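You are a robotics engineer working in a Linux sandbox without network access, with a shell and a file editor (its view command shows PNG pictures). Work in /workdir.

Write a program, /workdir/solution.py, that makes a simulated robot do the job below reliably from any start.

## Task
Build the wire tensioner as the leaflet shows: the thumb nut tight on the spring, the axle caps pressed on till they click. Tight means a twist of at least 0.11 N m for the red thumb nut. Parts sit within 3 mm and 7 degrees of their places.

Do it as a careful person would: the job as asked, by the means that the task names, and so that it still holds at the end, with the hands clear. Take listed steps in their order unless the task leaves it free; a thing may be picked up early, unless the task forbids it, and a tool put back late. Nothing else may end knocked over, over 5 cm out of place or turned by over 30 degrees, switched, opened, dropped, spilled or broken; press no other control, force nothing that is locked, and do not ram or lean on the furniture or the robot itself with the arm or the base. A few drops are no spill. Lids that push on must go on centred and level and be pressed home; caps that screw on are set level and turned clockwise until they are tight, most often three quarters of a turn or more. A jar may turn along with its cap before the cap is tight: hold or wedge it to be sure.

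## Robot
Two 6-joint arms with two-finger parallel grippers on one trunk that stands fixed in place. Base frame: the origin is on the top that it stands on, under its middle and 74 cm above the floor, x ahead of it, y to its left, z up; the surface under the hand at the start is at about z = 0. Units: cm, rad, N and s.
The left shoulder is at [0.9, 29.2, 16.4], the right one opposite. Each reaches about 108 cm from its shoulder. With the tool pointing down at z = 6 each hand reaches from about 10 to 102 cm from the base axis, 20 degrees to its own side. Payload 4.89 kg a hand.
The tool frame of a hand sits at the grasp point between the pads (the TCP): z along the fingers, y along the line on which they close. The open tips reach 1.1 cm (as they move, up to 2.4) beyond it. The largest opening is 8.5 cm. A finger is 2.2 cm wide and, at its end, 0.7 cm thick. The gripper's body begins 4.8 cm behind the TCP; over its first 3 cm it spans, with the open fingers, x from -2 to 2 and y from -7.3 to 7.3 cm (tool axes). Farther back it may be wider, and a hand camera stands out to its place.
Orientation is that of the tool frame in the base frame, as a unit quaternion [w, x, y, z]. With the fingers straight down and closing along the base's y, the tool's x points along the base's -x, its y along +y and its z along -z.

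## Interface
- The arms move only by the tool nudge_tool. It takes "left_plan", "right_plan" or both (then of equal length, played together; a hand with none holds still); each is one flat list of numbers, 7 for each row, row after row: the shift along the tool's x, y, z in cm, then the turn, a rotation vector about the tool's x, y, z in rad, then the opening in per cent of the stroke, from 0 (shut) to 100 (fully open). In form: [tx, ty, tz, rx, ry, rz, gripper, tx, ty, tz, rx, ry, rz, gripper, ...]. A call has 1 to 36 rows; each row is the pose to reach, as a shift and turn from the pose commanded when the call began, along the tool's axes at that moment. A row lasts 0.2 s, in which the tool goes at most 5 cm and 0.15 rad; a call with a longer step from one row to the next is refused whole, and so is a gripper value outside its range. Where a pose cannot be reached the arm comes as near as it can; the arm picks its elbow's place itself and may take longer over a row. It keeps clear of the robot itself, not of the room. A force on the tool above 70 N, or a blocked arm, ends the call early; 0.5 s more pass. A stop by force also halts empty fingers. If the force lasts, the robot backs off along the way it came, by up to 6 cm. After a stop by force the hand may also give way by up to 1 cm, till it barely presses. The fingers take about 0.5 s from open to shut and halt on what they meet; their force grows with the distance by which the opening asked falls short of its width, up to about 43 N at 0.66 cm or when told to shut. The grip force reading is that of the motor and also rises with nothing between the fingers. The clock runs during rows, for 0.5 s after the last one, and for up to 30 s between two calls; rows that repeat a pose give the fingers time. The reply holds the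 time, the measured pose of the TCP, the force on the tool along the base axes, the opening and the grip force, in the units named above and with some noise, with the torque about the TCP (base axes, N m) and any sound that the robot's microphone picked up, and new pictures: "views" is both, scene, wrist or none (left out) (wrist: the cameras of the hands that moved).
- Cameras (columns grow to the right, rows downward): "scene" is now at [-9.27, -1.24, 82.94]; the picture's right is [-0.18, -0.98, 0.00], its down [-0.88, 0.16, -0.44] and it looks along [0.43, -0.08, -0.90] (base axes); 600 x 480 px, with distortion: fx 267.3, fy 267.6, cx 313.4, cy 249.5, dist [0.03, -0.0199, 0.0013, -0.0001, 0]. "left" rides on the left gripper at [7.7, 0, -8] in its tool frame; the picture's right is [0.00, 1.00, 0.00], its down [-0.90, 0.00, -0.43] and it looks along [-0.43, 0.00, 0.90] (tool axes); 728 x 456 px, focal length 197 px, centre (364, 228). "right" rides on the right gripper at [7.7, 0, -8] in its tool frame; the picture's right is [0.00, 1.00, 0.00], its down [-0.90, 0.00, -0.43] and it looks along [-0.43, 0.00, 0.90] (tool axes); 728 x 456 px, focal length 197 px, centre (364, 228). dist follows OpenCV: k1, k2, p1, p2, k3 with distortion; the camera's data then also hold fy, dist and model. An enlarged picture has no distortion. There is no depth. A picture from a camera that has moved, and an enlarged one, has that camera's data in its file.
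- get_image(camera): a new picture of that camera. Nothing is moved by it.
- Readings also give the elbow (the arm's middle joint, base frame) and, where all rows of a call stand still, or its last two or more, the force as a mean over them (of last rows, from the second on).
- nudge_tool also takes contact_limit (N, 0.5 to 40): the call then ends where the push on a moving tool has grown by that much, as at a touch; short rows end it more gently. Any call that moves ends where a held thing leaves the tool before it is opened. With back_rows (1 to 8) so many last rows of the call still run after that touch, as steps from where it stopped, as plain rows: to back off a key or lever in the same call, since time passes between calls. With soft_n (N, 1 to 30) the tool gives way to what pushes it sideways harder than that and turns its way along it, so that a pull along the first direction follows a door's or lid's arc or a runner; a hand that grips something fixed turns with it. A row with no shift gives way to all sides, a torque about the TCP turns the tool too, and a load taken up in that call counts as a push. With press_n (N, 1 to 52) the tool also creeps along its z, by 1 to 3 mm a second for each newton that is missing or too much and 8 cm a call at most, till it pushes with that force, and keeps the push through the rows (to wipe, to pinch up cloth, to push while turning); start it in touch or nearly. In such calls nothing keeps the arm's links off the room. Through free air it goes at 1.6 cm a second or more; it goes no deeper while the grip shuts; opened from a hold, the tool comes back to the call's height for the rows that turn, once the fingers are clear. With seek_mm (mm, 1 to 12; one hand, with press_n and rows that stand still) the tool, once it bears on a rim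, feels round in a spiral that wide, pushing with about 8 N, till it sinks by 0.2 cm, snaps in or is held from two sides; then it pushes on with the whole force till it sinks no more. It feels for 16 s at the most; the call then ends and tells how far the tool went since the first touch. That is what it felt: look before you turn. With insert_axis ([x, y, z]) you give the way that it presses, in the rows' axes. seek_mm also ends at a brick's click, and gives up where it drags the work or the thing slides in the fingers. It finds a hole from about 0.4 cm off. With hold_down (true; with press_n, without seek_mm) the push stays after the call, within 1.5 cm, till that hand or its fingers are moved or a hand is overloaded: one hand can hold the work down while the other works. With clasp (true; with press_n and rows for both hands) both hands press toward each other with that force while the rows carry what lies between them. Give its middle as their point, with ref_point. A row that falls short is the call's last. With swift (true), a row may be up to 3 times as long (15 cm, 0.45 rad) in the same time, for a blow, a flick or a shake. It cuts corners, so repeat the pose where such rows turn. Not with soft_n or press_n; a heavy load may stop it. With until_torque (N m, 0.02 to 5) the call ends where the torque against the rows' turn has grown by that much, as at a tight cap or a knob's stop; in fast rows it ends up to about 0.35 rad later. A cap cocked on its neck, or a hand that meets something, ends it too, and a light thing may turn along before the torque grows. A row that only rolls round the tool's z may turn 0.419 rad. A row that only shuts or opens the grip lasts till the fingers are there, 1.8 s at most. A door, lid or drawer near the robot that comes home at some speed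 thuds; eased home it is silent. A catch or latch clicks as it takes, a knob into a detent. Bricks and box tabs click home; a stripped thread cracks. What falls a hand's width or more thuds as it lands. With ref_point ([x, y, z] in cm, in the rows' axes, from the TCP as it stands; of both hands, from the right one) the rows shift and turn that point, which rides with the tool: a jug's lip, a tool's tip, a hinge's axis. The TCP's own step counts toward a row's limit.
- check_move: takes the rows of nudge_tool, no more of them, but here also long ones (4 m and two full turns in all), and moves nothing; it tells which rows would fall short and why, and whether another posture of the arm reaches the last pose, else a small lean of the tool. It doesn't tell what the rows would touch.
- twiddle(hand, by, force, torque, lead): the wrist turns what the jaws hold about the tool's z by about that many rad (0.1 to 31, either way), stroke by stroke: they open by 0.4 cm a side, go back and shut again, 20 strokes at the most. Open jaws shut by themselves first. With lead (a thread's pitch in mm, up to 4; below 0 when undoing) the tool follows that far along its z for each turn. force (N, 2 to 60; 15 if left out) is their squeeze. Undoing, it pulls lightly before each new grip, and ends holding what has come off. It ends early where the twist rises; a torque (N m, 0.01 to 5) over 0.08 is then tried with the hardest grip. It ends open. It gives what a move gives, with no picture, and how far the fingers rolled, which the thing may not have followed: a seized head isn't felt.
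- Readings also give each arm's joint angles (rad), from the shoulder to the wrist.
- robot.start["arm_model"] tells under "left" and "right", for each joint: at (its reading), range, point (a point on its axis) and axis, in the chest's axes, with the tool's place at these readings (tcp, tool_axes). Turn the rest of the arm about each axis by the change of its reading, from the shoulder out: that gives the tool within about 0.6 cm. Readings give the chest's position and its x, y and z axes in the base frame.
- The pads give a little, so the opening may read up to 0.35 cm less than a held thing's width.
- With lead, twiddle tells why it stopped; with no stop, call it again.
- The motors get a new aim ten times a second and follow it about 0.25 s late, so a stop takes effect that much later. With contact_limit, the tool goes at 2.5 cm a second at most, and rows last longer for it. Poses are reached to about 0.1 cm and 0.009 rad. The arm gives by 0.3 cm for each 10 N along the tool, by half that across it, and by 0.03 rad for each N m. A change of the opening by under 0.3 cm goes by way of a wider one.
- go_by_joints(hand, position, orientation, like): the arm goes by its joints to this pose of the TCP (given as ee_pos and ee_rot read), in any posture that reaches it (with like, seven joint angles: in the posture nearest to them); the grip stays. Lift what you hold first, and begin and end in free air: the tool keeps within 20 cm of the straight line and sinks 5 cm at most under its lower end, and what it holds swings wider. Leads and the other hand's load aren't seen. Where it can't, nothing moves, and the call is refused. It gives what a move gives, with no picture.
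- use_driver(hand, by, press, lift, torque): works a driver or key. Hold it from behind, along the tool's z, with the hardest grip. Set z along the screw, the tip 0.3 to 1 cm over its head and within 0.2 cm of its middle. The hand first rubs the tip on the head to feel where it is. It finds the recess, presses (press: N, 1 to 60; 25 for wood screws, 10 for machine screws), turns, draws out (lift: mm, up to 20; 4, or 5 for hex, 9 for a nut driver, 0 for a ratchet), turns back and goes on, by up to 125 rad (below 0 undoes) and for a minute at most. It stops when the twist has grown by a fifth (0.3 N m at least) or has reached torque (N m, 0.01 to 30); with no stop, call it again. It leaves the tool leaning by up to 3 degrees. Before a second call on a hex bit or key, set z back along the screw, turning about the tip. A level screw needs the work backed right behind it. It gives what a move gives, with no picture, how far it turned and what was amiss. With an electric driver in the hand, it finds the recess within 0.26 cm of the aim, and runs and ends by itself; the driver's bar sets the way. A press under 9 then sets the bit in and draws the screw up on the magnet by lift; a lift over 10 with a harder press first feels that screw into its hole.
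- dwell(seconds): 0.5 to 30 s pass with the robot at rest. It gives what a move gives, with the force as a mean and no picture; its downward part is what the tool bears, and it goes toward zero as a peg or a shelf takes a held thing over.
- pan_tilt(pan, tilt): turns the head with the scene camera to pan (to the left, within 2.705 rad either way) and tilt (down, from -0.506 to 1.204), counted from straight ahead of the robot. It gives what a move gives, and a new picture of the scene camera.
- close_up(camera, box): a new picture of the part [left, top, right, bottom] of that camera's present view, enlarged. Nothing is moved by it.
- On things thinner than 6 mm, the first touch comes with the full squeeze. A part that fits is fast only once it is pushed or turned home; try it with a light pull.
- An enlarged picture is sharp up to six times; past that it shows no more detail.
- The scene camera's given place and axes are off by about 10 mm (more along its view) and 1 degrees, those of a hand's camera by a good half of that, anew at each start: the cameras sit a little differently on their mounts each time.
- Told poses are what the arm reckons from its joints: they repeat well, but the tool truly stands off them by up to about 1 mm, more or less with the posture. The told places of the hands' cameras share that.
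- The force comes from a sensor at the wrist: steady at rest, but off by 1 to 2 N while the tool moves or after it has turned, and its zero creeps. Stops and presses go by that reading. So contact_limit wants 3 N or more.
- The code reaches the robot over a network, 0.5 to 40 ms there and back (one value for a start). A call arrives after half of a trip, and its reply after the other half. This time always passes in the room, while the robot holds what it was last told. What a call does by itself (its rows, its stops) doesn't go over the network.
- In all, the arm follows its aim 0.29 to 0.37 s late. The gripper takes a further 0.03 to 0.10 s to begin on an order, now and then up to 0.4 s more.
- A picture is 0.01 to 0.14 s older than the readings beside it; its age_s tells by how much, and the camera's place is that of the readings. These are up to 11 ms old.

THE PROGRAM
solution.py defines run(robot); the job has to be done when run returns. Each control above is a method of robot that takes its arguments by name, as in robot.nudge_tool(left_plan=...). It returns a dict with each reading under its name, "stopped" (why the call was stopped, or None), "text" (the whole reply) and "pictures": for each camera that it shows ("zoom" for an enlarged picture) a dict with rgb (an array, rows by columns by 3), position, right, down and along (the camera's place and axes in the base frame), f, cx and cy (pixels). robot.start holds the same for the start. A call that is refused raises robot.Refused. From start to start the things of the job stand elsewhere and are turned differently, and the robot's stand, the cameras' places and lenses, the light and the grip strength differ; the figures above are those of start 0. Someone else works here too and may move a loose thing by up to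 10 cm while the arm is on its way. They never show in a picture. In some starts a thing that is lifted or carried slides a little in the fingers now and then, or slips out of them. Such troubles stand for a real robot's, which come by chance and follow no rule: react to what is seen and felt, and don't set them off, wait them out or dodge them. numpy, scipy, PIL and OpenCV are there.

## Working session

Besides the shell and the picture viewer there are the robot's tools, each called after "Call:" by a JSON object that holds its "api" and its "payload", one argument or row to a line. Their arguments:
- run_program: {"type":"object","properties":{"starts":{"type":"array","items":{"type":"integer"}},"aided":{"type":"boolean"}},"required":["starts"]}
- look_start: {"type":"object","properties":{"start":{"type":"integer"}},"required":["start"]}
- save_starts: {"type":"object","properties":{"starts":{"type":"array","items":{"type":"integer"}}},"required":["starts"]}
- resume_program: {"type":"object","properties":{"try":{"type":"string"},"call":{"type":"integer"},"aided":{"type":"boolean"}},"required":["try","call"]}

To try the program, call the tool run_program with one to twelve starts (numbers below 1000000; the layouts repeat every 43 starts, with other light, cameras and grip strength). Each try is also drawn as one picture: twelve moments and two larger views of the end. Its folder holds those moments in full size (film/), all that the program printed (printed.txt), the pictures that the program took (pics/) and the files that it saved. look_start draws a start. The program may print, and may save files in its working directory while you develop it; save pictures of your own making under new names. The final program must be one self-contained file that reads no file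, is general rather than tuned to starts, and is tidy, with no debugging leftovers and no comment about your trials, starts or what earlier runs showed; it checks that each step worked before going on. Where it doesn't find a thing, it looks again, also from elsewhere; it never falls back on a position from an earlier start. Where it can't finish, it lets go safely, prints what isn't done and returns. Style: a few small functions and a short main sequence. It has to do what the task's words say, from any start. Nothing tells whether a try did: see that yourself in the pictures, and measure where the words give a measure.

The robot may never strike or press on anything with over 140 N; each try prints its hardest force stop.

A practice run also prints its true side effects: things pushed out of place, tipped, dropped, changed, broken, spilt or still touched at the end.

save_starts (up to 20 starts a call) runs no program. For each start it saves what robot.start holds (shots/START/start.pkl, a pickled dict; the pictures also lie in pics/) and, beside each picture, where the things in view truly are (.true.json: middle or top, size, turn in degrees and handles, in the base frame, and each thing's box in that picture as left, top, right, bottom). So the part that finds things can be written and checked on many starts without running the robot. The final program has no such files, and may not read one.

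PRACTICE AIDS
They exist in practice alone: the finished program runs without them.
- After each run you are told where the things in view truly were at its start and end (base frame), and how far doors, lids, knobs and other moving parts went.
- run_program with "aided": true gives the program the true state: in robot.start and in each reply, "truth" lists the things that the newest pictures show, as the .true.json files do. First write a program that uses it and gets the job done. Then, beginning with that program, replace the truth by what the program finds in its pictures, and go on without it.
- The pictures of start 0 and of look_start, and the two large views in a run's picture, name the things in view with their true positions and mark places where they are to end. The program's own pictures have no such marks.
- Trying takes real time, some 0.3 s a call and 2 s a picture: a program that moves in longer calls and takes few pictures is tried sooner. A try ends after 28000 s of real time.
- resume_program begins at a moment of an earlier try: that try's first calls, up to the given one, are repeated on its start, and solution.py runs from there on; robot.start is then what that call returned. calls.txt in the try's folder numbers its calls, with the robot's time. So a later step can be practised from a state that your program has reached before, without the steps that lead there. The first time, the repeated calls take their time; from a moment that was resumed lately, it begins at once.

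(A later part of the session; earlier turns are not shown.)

View /tmp/o.png

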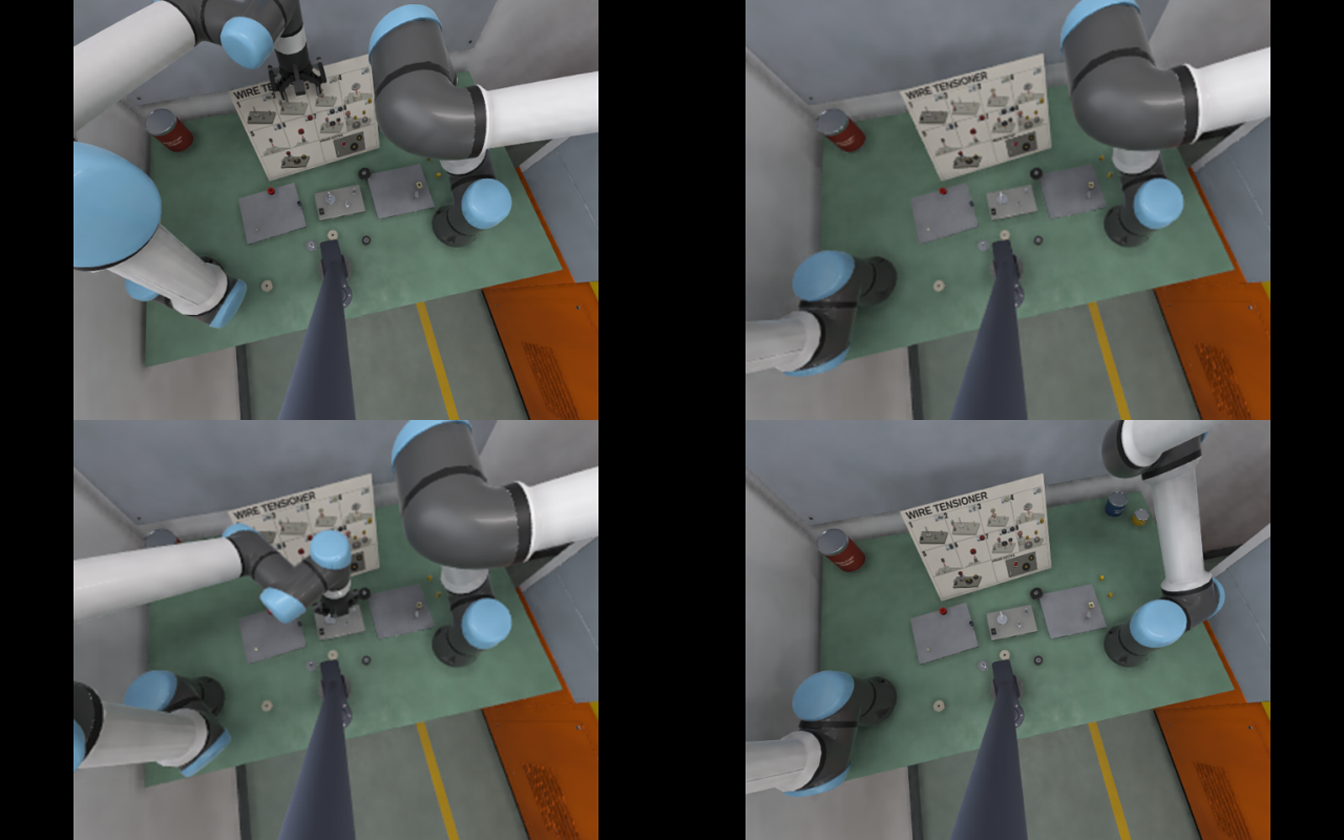

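```bash
cd /workdir && wc -l src/*.py && cat src/a_geometry.py src/b_fitting.py src/c_parts.py src/d_robot.py
```

```text
  134 src/a_geometry.py
  176 src/b_fitting.py
   60 src/c_parts.py
  236 src/d_robot.py
  204 src/e_finding.py
  221 src/f_planning.py
  509 src/g_job.py
 1540 total
"""Builds the wire tensioner: guide, felt pads, disc, spring, thumb nut, pulleys, axle caps.

The hand cameras find everything: colour gives candidates, and shape models fitted to the edges in
several views give poses. One arm works while the other stands parked. Units are cm, rad and N;
a pose is a 4 x 4 matrix, and most functions also take a stack of them.
"""
import itertools
import re
from collections import Counter, namedtuple
from contextlib import suppress

import cv2
import numpy as np
from numpy.linalg import inv, norm
from scipy.spatial.transform import Rotation

X, Y, Z = np.eye(3)


class Trouble(Exception):
    """A step did not work."""


class NoWay(Trouble):
    """The arm finds no clear way."""


# ---------------------------------------------------------------- geometry

def pose(place=(0, 0, 0), turn=(0, 0, 0)):
    place, turn = np.broadcast_arrays(np.asarray(place, float), np.asarray(turn, float))
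    T = np.tile(np.eye(4), place.shape[:-1] + (1, 1))
    T[..., :3, :3] = Rotation.from_rotvec(turn.reshape(-1, 3).copy()).as_matrix().reshape(T[..., :3, :3].shape)
    T[..., :3, 3] = place
    return T


def about(axis, angles):
    return pose(turn=np.multiply.outer(angles, axis))


def place_of(T):
    return T[..., :3, 3]


def turn_of(T):
    return Rotation.from_matrix(T[..., :3, :3]).as_rotvec()


def yaw_of(T):
    return np.arctan2(T[..., 1, 0], T[..., 0, 0])


def tilt_of(T):
    return np.arccos(np.clip(T[..., 2, 2], -1, 1))


def apply(T, points):
    return np.asarray(points, float) @ np.swapaxes(T[..., :3, :3], -1, -2) + (
        place_of(T)[..., None, :] if T.ndim > 2 else place_of(T))


def products(*stacks):
    """Every product of one pose from each stack, the first stack varying slowest."""
    result = np.eye(4)[None]
    for stack in stacks:
        result = (result[:, None] @ np.reshape(stack, (1, -1, 4, 4))).reshape(-1, 4, 4)
    return result


def unit(v):
    return v / (norm(v, axis=-1, keepdims=True) + 1e-12)


def wrap(angle):
    return (angle + np.pi) % (2 * np.pi) - np.pi


def circle(count):
    return np.arange(count) * 2 * np.pi / count


def grid(*axes):
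    return np.array(list(itertools.product(*axes)), float)


class Solid:
    """A box, or a cylinder along its z."""

    def __init__(self, T, half, is_round=False):
        self.T, self.half, self.is_round = T, np.asarray(half, float), is_round

    def moved(self, T):
        return Solid(T @ self.T, self.half, self.is_round)

    def distance(self, points):
        p = (points - place_of(self.T)) @ self.T[:3, :3]
        if self.is_round:
            q = np.stack([np.hypot(p[..., 0], p[..., 1]), np.abs(p[..., 2])], -1) - self.half[1:]
        else:
            q = np.abs(p) - self.half
        return norm(np.maximum(q, 0), axis=-1) + np.minimum(q.max(-1), 0)


def box(length, width, low, high, at=(0, 0)):
    return Solid(pose([*at, (low + high) / 2]), [length / 2, width / 2, (high - low) / 2])


def cylinder(diameter, low, high, at=(0, 0)):
    return Solid(pose([*at, (low + high) / 2]), [diameter / 2, diameter / 2, (high - low) / 2], True)


def corners(solid, levels=2):
    """Points along the upright edges of a box or round a cylinder, at so many levels."""
    plan = [(np.cos(a), np.sin(a)) for a in circle(24)] if solid.is_round else grid([-1, 1], [-1, 1])
    return apply(solid.T, [(x, y, z) for z in np.linspace(-1, 1, levels) for x, y in plan] * solid.half)


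def distance(solids, points):
    return np.min([solid.distance(points) for solid in solids] + [np.full(points.shape[:-1], 99.0)], 0)


def hidden(points, eye, solids):
    """Which points have a solid between them and the eye."""
    if not solids:
        return np.zeros(len(points), bool)
    frames, half = np.array([s.T for s in solids]), np.array([s.half for s in solids])[..., None] - 0.01
    turned = np.swapaxes(frames[:, :3, :3], 1, 2)
    start, way = turned @ (points.T - frames[:, :3, 3:]), turned @ (eye - points).T + 1e-9
    middle, spread = -start / way, np.abs(half / way)
    enter, leave = np.maximum((middle - spread).max(1), 0), np.minimum((middle + spread).min(1), 1)
    nearest = np.clip(-(start * way)[:, :2].sum(1) / (way[:, :2] ** 2).sum(1), enter, leave)
    aside = np.hypot(start[:, 0] + nearest * way[:, 0], start[:, 1] + nearest * way[:, 1])
    return ((enter < leave) & ((aside < half[:, 0]) | [[not s.is_round] for s in solids])).any(0)

# ---------------------------------------------------------------- fitting shapes to pictures

class View:
    """A picture of a hand camera, with the camera's pose."""

    def __init__(self, picture, arm):
        self.arm = arm
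        self.rgb = picture["rgb"].astype(np.float32)
        self.f, self.centre = picture["f"], np.array([picture["cx"], picture["cy"]]) - 0.5
        self.told = pose(picture["position"])
        self.told[:3, :3] = Rotation.from_matrix(np.array([picture[k] for k in ("right", "down", "along")]).T).as_matrix()
        self.tool = self.told @ inv(CAMERA)
        self.gripper = [solid.moved(self.tool) for solid in gripper_solids(arm.read("finger_gap"))]
        self.slopes = {}

    @property
    def camera(self):
        return self.told @ self.arm.mount

    def project(self, points, camera=None):
        camera = self.camera if camera is None else camera
        local = (points - place_of(camera)) @ camera[:3, :3]
        return self.centre + self.f * local[..., :2] / np.maximum(local[..., 2:], 0.1)

    def scale(self, point):
        """Pixels for each cm at a point."""
        return self.f / max((point - place_of(self.camera)) @ self.camera[:3, 2], 1.0)

    def frames(self, points):
        pixels = self.project(points)
        return ((pixels > 2) & (pixels < np.array(self.rgb.shape[1::-1]) - 3)).all(-1)

    def shows(self, points, solids=()):
        """Which points are in the picture, and hidden neither by the gripper nor by the solids."""
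        return self.frames(points) & ~hidden(points, place_of(self.camera), [*self.gripper, *solids])

    def slope(self, pixels, normals, blur):
        """How strong an edge runs across the normals at the pixels, from 0 to 1."""
        blur = max(0.8, 2 ** (round(2 * np.log2(blur)) / 2))
        if blur not in self.slopes:
            light = np.sqrt(cv2.GaussianBlur(self.rgb, (0, 0), blur) + 4)
            grey = light.mean(2, keepdims=True)
            light = (grey + 2 * (light - grey)) * blur
            self.slopes[blur] = [cv2.Sobel(light, -1, *order, ksize=1) for order in ((1, 0), (0, 1))]
        dx, dy = (sample(image, pixels) for image in self.slopes[blur])
        across = norm(dx * normals[..., :1] + dy * normals[..., 1:], axis=-1)
        along = norm(dx * normals[..., 1:] - dy * normals[..., :1], axis=-1)
        strength = np.maximum(across - along, 0)
        return strength / (strength + 1.0)


def sample(image, pixels):
    flat = pixels.reshape(-1, pixels.shape[-2], 2).astype(np.float32)
    return cv2.remap(image, flat, None, cv2.INTER_LINEAR).reshape(pixels.shape[:-1] + (-1,))


class Shape:
    """Solids, and circles drawn on them, whose edges a picture shows; the bulk is what to keep clear of."""

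    def __init__(self, solids, rings=(), spacing=0.12, bulk=None):
        self.solids, self.spacing, self.bulk = solids, spacing, bulk or solids
        pieces = [self.ring(pose(z * Z), diameter / 2) for diameter, z in rings]
        for solid in solids:
            for end in (-1, 1):
                pieces += [self.ring(solid.T @ pose(end * solid.half * Z), solid.half[0])] if solid.is_round else [
                    self.edge(solid.T, solid.half * np.roll([-1, end, other], k), solid.half * np.roll([1, end, other], k))
                    for other in (-1, 1) for k in range(3)]
        self.fixed = np.concatenate(pieces)

    def ring(self, T, radius):
        angles = circle(max(12, int(2 * np.pi * radius / self.spacing)))
        outward = np.stack([np.cos(angles), np.sin(angles), 0 * angles], 1)
        return np.stack([apply(T, radius * outward), np.cross(Z, outward) @ T[:3, :3].T], 1)

    def edge(self, T, start, end):
        count = max(1, int(norm(end - start) / self.spacing))
        points = apply(T, start + np.outer((np.arange(count) + 0.5) / count, end - start))
        return np.stack([points, np.tile(T[:3, :3] @ unit(end - start), (count, 1))], 1)

    def outline(self, T, view, others=()):
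        """The edge points that the view shows of the shape at T, and their directions, in its own frame."""
        eye, pieces = apply(inv(T), place_of(view.camera)), [self.fixed]
        for solid in self.solids:
            x, y, _ = apply(inv(solid.T), eye)
            if solid.is_round and np.hypot(x, y) > 1.5 * solid.half[0]:
                for angle in np.arctan2(y, x) + np.array([-1, 1]) * np.arccos(solid.half[0] / np.hypot(x, y)):
                    flank = solid.half * [np.cos(angle), np.sin(angle), 1]
                    pieces.append(self.edge(solid.T, flank * [1, 1, -1], flank))
        edges = np.concatenate(pieces)
        edges = edges[~hidden(edges[:, 0], eye, self.solids)]
        edges = edges[view.shows(apply(T, edges[:, 0]), others)]
        return edges[:, 0], edges[:, 1]


def drawn(shape, T, view, others):
    """The shape's edge points in its own frame, their pixels and their normals in the picture."""
    points, directions = shape.outline(T, view, others)
    pixels = view.project(apply(T, points))
    ahead = unit(view.project(apply(T, points + 0.01 * directions)) - pixels)
    return points, pixels, ahead[:, ::-1] * [1, -1]


def match(shape, T, views, blur, shifts=np.zeros((1, 3)), others=()):
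    """How well the shape's edges lie on the views' edges, for each shift of the pose."""
    total, count = np.zeros(len(shifts)), 10
    for view in views:
        points, _, normals = drawn(shape, T, view, others)
        every = max(1, int(blur / shape.spacing))
        if len(points):
            pixels = view.project(apply(T, points[::every]) + shifts[:, None])
            total += every * view.slope(pixels, normals[::every], blur * view.scale(place_of(T))).sum(1)
            count += every * len(points[::every])
    return total / count


def nearest_edges(shape, T, view, reach, others):
    """Edge points of the shape, each with the picture's edge nearest to it and a weight."""
    points, pixels, normals = drawn(shape, T, view, others)
    if not len(points):
        return points, pixels, normals, np.zeros(0)
    reach = max(reach * view.scale(place_of(T)), 2.5)
    steps = np.linspace(-reach, reach, 17)
    strength = view.slope(pixels[:, None] + steps[:, None] * normals[:, None], normals[:, None], reach / 5)
    before, at, after = strength[:, :-2], strength[:, 1:-1], strength[:, 2:]
    peaks = at * (at >= before) * (at > after) * (1 - 0.6 * (steps[1:-1] / reach) ** 2)
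    best = np.arange(len(points)), peaks.argmax(1)
    between = 0.5 * (after[best] - before[best]) / np.maximum(2 * at[best] - before[best] - after[best], 1e-6)
    offsets = steps[1:-1][best[1]] + np.clip(between, -0.5, 0.5) * (steps[1] - steps[0])
    return points, pixels + offsets[:, None] * normals, normals / reach, peaks[best]


def refine(shape, views, model, spread, reaches, others=()):
    """Fits model(numbers) -> (pose, camera mount or None) to the edges; spread is each number's prior."""
    spread = np.asarray(spread, float)
    numbers = np.zeros(len(spread))
    for reach in reaches:
        T, mount = model(numbers)
        if mount is not None:
            views[0].arm.mount = mount
        found = [nearest_edges(shape, T, view, reach, others) for view in views]
        weights = np.concatenate([edges[3] for edges in found])

        def misses(numbers):
            T, mount = model(numbers)
            return np.concatenate([
                ((view.project(apply(T, points), None if mount is None else view.told @ mount) - pixels) * normals).sum(1)
                for view, (points, pixels, normals, _) in zip(views, found)])

        miss = misses(numbers)
        slopes = np.stack([(misses(numbers + step) - miss) / 1e-4 for step in 1e-4 * np.eye(len(numbers))], 1)
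        change = np.zeros(len(numbers))
        for width in (1.0, 0.5, 0.3, 0.3):
            weighted = slopes.T * weights / (1 + ((miss + slopes @ change) / width) ** 2) ** 2
            change = -np.linalg.solve(weighted @ slopes + np.diag(spread ** -2), weighted @ miss + numbers / spread ** 2)
        numbers += change
    return model(numbers)


def narrowing(reach):
    return np.geomspace(reach, 0.05, 7)


def fit(shape, T, views, reach, spread=(1, 1, 1, 0.5, 0.5, 0.5), frame=np.eye(4), others=()):
    """Refines a pose; spread tells how freely it may shift along and turn about the frame's axes."""
    pivot = frame.copy()
    pivot[:3, 3] = place_of(T)
    free = np.flatnonzero(spread)

    def model(numbers):
        move = np.zeros(6)
        move[free] = numbers
        return pivot @ pose(move[:3], move[3:]) @ inv(pivot) @ T, None

    return refine(shape, views, model, np.asarray(spread)[free], narrowing(reach), others)[0]


# ---------------------------------------------------------------- the things of the job

PLATE_TOP, SEAT_TOP, STUD_TOP, COLLAR_TOP, AXLE_TOP, SOCKET_TOP = 1.6, 2.2, 8.2, 2.4, 4.8, 3.0
STUD, MIDDLE_AXLE, CORNER_AXLE, SOCKET = (-3.0, 1.4), (2.2, -1.8), (5.6, 2.2), (-6.6, -2.4)
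AXLES = (MIDDLE_AXLE, CORNER_AXLE)
PLATE = Shape([box(15.95, 9.95, 0.16, 1.54), box(1.44, 1.84, 1.54, SOCKET_TOP, SOCKET),
               cylinder(3.6, 1.54, 2.12, STUD), cylinder(0.55, 2.12, 6.25, STUD), cylinder(0.6, 6.25, 8.1, STUD),
               *[cylinder(1.17, 1.54, 2.3, axle) for axle in AXLES],
               *[cylinder(0.58, 2.3, 4.75, axle) for axle in AXLES]], spacing=0.2)
BRAKE_BOARD = Shape([box(20, 17, 0, 0.8), cylinder(0.6, 0.8, 1.6, (-6.3, -4.7))], spacing=0.3)
PULLEY_BOARD = Shape([box(20, 17, 0, 0.8), box(1.6, 2.05, 0.8, 2.1, (6.7, 0))], spacing=0.3)
LEAFLET_FOOT = pose([0, -9.4, 0], -0.46 * X)
LEAFLET = Shape([box(42, 0.1, 0, 29.6).moved(LEAFLET_FOOT)], spacing=0.5,
                bulk=[box(42, 12, 0, 29.6, (0, 5.9)).moved(LEAFLET_FOOT)])
UPRIGHT, LYING, INVERTED = about(Y, np.array([0, np.pi / 2, np.pi]))


class Kind(Shape):
    """A kind of part. Its frame is at its middle, with z upward as it is to sit."""

    def __init__(self, name, colour, solids, rings=(), band=None, reversible=False):
        super().__init__(solids, rings)
        self.name, self.colour, self.reversible, self.is_round = name, colour, reversible, solids[0].is_round
        self.corners = np.concatenate([corners(solid) for solid in solids])
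        self.radius, self.height = self.corners[:, 1].max(), np.ptp(self.corners[:, 2])
        self.band = band or (2 * self.radius, -self.height / 2, self.height / 2)
        spins = about(Z, circle(24 if self.is_round else 2))
        self.symmetries = products([UPRIGHT, INVERTED] if reversible else UPRIGHT, spins)


def ring_kind(name, colour, width, height, diameters):
    rings = [(diameter, side * height / 2) for diameter in diameters for side in (-1, 1)]
    return Kind(name, colour, [cylinder(width, -height / 2, height / 2)], rings, reversible=True)


FELT = ring_kind("felt pad", "beige", 3.4, 0.88, [0.7])
SPRING = ring_kind("spring", "dark", 1.35, 1.75, [1.05])
NUT = ring_kind("thumb nut", "red", 2.35, 1.25, [0.76])
LARGE_PULLEY = ring_kind("large pulley", "dark", 4.4, 1.2, [1.41, 0.79])
SMALL_PULLEY = ring_kind("small pulley", "dark", 3.0, 1.2, [1.41, 0.79])
DISC = Kind("pressure disc", "steel", [cylinder(3.58, -0.6, -0.42), cylinder(2.0, -0.42, 0.58)],
            [(0.8, 0.58), (0.8, -0.6)], band=(2.0, -0.3, 0.6))
CAP = Kind("axle cap", "yellow", [cylinder(1.4, -0.8, 0.56), cylinder(1.0, 0.775, 0.78)],
           [(0.7, -0.8), (1.41, 0.3)], band=(1.4, -0.8, 0.6))
GUIDE = Kind("wire guide", "steel", [box(0.96, 1.95, -0.4, 1.8), box(0.6, 1.0, -1.8, -0.4),
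                                     cylinder(1.15, -0.55, 0.55).moved(pose(0.72 * Z) @ LYING)], band=(2.0, -0.3, 1.7))
KINDS = (NUT, CAP, LARGE_PULLEY, SMALL_PULLEY, SPRING, FELT, DISC, GUIDE)


class Thing:
    """A shape at a pose."""

    def __init__(self, shape, T, score=1.0):
        self.shape, self.T, self.score, self.place = shape, T, score, place_of(T)
        self.solids = [solid.moved(T) for solid in shape.bulk]


def solids_of(things):
    return [solid for thing in things for solid in thing.solids]

# ---------------------------------------------------------------- the robot's body

SIDES = {"left": 1, "right": -1}
BASE_X, BASE_Y, SHOULDER_Z = 6.0, 42.0, 16.4
UPPER_ARM, FOREARM, SIDE_STEP, WRIST_STEP, HAND_LENGTH = 42.5, 39.2, 13.4, 10.0, 24.2
FULL_GAP, FINGER_HALF_WIDTH, TIP_EDGE = 8.5, 1.1, 0.93
ROLL_LIMIT, ELBOW_LIMIT, REARMOST = 2.95, 47.5, -1.9
PARKED, READY = (-1.8, 22.0, 71.0), (-0.85, 48.0, 36.0)
DOWN = about(Y, np.pi)
CAMERA = pose([7.68, 0, -7.97]) @ about(Y, -0.4445) @ about(Z, np.pi / 2)
MAST = [cylinder(11, 0, 5.5), cylinder(8, 0, 10), box(16, 5.6, 9.3, 12), box(22, 22, 70, 95, (-10, 0)),
        cylinder(4.6, 0, 66).moved(pose([-1, 0, 10], -0.15 * Y))]
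BASES = [cylinder(diameter, 0, high, (BASE_X, side * BASE_Y))
         for side in SIDES.values() for diameter, high in ((15.4, 4), (13, 24))]
GUARDS = [cylinder(diameter, 0, high, (BASE_X, side * BASE_Y))  # the robot keeps its open hand out of these
          for side in SIDES.values() for diameter, high in ((21.6, 7.5), (18, 25.5))]
FAR_CORNERS = [box(30, 40, 0, 13, (69.5, side * 58)) for side in SIDES.values()]  # outside the working area


def tip_reach(gap):
    """How far the finger tips stand out beyond the TCP."""
    return np.interp(gap, [2.1, 3.4, 4.7, 6.4, 8.5], [2.41, 2.33, 2.14, 1.77, 1.1])


def finger_balls(gap):
    """Balls (x, y, z, radius) in the tool frame that cover the pads."""
    y, tip = gap / 2, tip_reach(gap)
    balls = [(x, y + dy, tip, 0) for x in np.linspace(-1, 1, 5) * FINGER_HALF_WIDTH for dy in (0, 0.7)]
    balls += [(x, y + 0.55, tip - back, 0.65) for x in (-0.55, 0.55) for back in (0.9, 1.9, 2.9)]
    return np.concatenate([balls, np.array(balls) * [1, -1, 1, 1]])


def hand_balls(gap):
    """Balls in the tool frame that cover the links, the gripper's body, the camera and the wrist."""
    knuckle = np.array([0, gap / 2 + 1.4, tip_reach(gap) - 4.9, 1.9])
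    side = np.concatenate([np.linspace(knuckle, [0, 5.6, -7.8, 1.9], 4), [(0, 1.5, -7.8, 3)]])
    middle = [(0, 0, z, 4.3) for z in (-10.5, -14, -17.5, -21)] + [(7.9, 0, -9.5, 2.8), (5, 0, -12, 2.2)]
    return np.concatenate([side, side * [1, -1, 1, 1], middle])


def gripper_solids(gap):
    """What of the gripper hides things from its camera, in the tool frame."""
    y, tip = gap / 2, tip_reach(gap)
    return [box(4.4, 8, -14, -4.6)] + [solid for side in (-1, 1) for solid in (
        box(2.4, 1.3, tip - 4, tip + 0.1, (0, side * (y + 0.65))), box(4.0, 4.5, -9, tip - 3.7, (0, side * (y + 1.75))))]


def in_base(T, balls):
    points = apply(T, balls[:, :3])
    return np.concatenate([points, np.broadcast_to(balls[:, 3:], points.shape[:-1] + (1,))], -1)


class Posture:
    """Where the links of an arm are for a stack of tool poses."""

    def __init__(self, side, T):
        self.shoulder = np.array([BASE_X, side * BASE_Y, SHOULDER_Z])
        self.wrist = place_of(T) - HAND_LENGTH * T[:, :3, 2]
        dx, dy, _ = (self.wrist - self.shoulder).T
        self.azimuth = np.arctan2(side * dy, dx) + np.arcsin(SIDE_STEP / np.maximum(np.hypot(dx, dy), SIDE_STEP))
        c, s = np.cos(self.azimuth), np.sin(self.azimuth)
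        ahead, self.inward = np.stack([c, side * s, 0 * c], 1), np.stack([s, -side * c, 0 * c], 1)
        outward = unit(side * np.cross(self.inward, T[:, :3, 2]))
        self.roll = np.arctan2((outward * T[:, :3, 1]).sum(1), -(outward * T[:, :3, 0]).sum(1))
        self.knob = self.wrist - WRIST_STEP * outward
        self.forearm_end = self.knob - SIDE_STEP * self.inward
        reach, rise = ((self.forearm_end - self.shoulder) * ahead).sum(1), self.knob[:, 2] - SHOULDER_Z
        span = np.hypot(reach, rise)
        lift = np.arctan2(rise, reach) + np.arccos(
            np.clip((UPPER_ARM ** 2 + span ** 2 - FOREARM ** 2) / (2 * UPPER_ARM * span), -1, 1))
        self.elbow = self.shoulder + UPPER_ARM * (np.cos(lift)[:, None] * ahead + np.sin(lift)[:, None] * Z)
        self.leeway = np.min([10 * (ROLL_LIMIT - np.abs(self.roll)), span - 16, 3 * (80.6 - span), reach - 8,
                              ELBOW_LIMIT - side * self.elbow[:, 1], 20 * (self.azimuth - REARMOST)], 0)

    @staticmethod
    def chain(start, end, count, radius):
        points = np.linspace(start, end, count, axis=1)
        return np.concatenate([points, np.full(points.shape[:-1] + (1,), radius)], -1)

    def upper_balls(self):
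        joint = self.shoulder + SIDE_STEP * self.inward
        return np.concatenate([self.chain(self.shoulder + 0 * joint, joint, 4, 7.0),
                               self.chain(joint, self.elbow + SIDE_STEP * self.inward, 10, 6.0)], 1)

    def lower_balls(self):
        return np.concatenate([self.chain(self.wrist, self.knob, 3, 5.6),
                               self.chain(self.knob, self.forearm_end, 3, 5.6),
                               self.chain(self.forearm_end, self.elbow, 9, 5.2)], 1)


def polar_pose(side, azimuth, reach, height):
    """The tool pointing down with its camera toward the arm's base; the azimuth counts outward."""
    c, s = np.cos(azimuth), np.sin(azimuth)
    place = [BASE_X + reach * c + SIDE_STEP * s, side * (BASE_Y + reach * s - SIDE_STEP * c), height]
    return pose(place, side * azimuth * Z) @ DOWN


def ball_gaps(these, those):
    between = norm(these[..., :, None, :3] - those[..., None, :, :3], axis=-1)
    return (between - these[..., :, None, 3] - those[..., None, :, 3]).min((-1, -2))


def line(side, start, end, step=4.0):
    """Poses from start to end, rolling the way that the wrist's range allows."""
    ends = Posture(side, np.array([start, end]))
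    natural = side * np.diff(ends.azimuth)[0] - np.diff(ends.roll)[0]
    w, _, _, z = np.roll(Rotation.from_matrix(end[:3, :3] @ start[:3, :3].T).as_quat(), 1)
    swing = natural + wrap(2 * np.arctan2(z, w) - natural)
    lean = turn_of(about(Z, -swing) @ end @ inv(start))
    shift = place_of(end) - place_of(start)
    count = int(max(norm(shift) / step, (abs(swing) + norm(lean)) / 0.13)) + 1
    share = np.arange(1, count + 1) / count
    path = about(Z, share * swing) @ about(lean, share) @ start
    path[:, :3, 3] = place_of(start) + np.outer(share, shift)
    return path


def raised(T, height):
    """The pose lifted straight up to that height, if it is lower."""
    return pose(max(height - T[2, 3], 0) * Z) @ T


class Arm:
    """One arm with its gripper and its camera."""

    def __init__(self, robot, name):
        self.robot, self.name, self.side = robot, name, SIDES[name]
        self.reply, self.opening, self.clicks = robot.start, FULL_GAP, 0
        self.mount = np.eye(4)  # how the camera sits off its told place
        self.near_error = 0.0  # how far along the tool's x the camera misplaces what is between the fingers
        self.missed = []  # tool poses that it has lately failed to get to
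        self.table = self.plate = None  # the table's colour and the plate's pose, as this arm sees them
        self.held, self.span = None, 0  # the part between the fingers, in the tool frame, and its width

    def read(self, what):
        return self.reply[f"{self.name}_{what}"]

    def ask(self, control, **arguments):
        try:
            return getattr(self.robot, control)(**arguments)
        except self.robot.Refused as refusal:
            raise Trouble(f"{control} was refused: {refusal}") from None

    def call(self, control, **arguments):
        """Runs a control that moves the arm; returns why it was stopped, or None."""
        self.reply = self.ask(control, **arguments)
        self.clicks += bool(re.search(r"heard:.*(snap|click)", self.reply["text"]))
        return self.reply["stopped"]

    @property
    def tool(self):
        T = pose(self.read("ee_pos"))
        T[:3, :3] = Rotation.from_quat(np.roll(self.read("ee_rot"), -1)).as_matrix()
        return T

    @property
    def load(self):
        """What it holds, in the base frame, as a list."""
        return [Thing(self.held.shape, self.tool @ self.held.T)] if self.held else []

    def range_to(self, places):
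        return norm((places - [BASE_X, self.side * BASE_Y, 0])[..., :2], axis=-1)

    def has_missed(self, T):
        return any(norm((T - other) * [6, 6, 6, 1]) < 3 for other in self.missed)

    def rows(self, path):
        local = inv(self.tool) @ np.array(path)
        turns = turn_of(local)
        for before, turn in zip(turns, turns[1:]):
            if norm(turn - before) > np.pi:
                turn -= 2 * np.pi * unit(turn)
        grip = np.full((len(local), 1), np.clip(100 * self.opening / FULL_GAP, 0, 100))
        return {f"{self.name}_plan": np.hstack([place_of(local), turns, grip]).ravel().tolist()}

    def can_follow(self, path):
        some = path[::-(len(path) // 30 + 1)][::-1]
        with suppress(Trouble):
            return "every row is in reach" in self.ask("check_move", **self.rows(some))["text"]
        return False

    def follow(self, path):
        for first in range(0, len(path), 20):
            stretch = list(path[first:first + 20])
            stopped = self.call("nudge_tool", **self.rows(stretch + stretch[-1:]))
            miss = inv(stretch[-1]) @ self.tool
            if stopped or norm(place_of(miss)) > 0.8 or norm(turn_of(miss)) > 0.06:
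                raise Trouble(f"the {self.name} arm did not get there: {stopped or 'it fell short'}")

    def straight(self, goal, step=3.0):
        self.follow(line(self.side, self.tool, goal, step))

    def feel_to(self, goal, force=5):
        """Goes slowly toward the goal until it touches something; returns the distance that is left."""
        path = line(self.side, self.tool, goal, max(0.25, norm(place_of(goal - self.tool)) / 32))
        self.call("nudge_tool", **self.rows([*path, goal]), contact_limit=force)
        return norm(place_of(goal - self.tool))

    def press(self, force, **options):
        """Pushes straight down."""
        down = (-self.tool[2, :3]).tolist()
        return self.call("nudge_tool", **self.rows([self.tool] * 6), press_n=force, insert_axis=down, **options)

    def grip(self, opening):
        self.opening = opening
        self.call("nudge_tool", **self.rows([self.tool] * 3))

    def sweep(self, *stations):
        """Goes round its own base through stations (azimuth, reach, height)."""
        path = [self.tool]
        for station in stations:
            path += list(line(self.side, path[-1], polar_pose(self.side, *station)))
        self.follow(path[1:])

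    def park(self):
        """Folds up over its own base, out of the other arm's way."""
        self.straight(raised(self.tool, 40))
        azimuth = Posture(self.side, self.tool[None]).azimuth[0]
        self.sweep((azimuth, 36, 54), *[(a, *PARKED[1:]) for a in np.linspace(azimuth, PARKED[0], 10)])

    def unpark(self):
        self.sweep(*[(a, *PARKED[1:]) for a in np.linspace(PARKED[0], READY[0], 5)], (READY[0], 34, 56), READY)

    def view(self, target=None, radius=None):
        """A picture of the hand camera: the whole of it, or enlarged round a target."""
        if target is None:
            return View(self.ask("get_image", camera=self.name)["pictures"][self.name], self)
        x, y, z = apply(inv(self.tool @ CAMERA @ self.mount), target)
        whole = self.robot.start["pictures"][self.name]
        size = np.array(whole["rgb"].shape[1::-1])
        half = size * np.clip(whole["f"] * radius * norm([x, y, z]) / z ** 2 / size[1], 1 / 12, 1 / 2)
        middle = np.clip(size / 2 + whole["f"] * np.array([x, y]) / z, half, size - half)
        frame = [int(round(v)) for v in (*(middle - half), *(middle + half))]
        return View(self.ask("close_up", camera=self.name, box=frame)["pictures"]["zoom"], self)
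```

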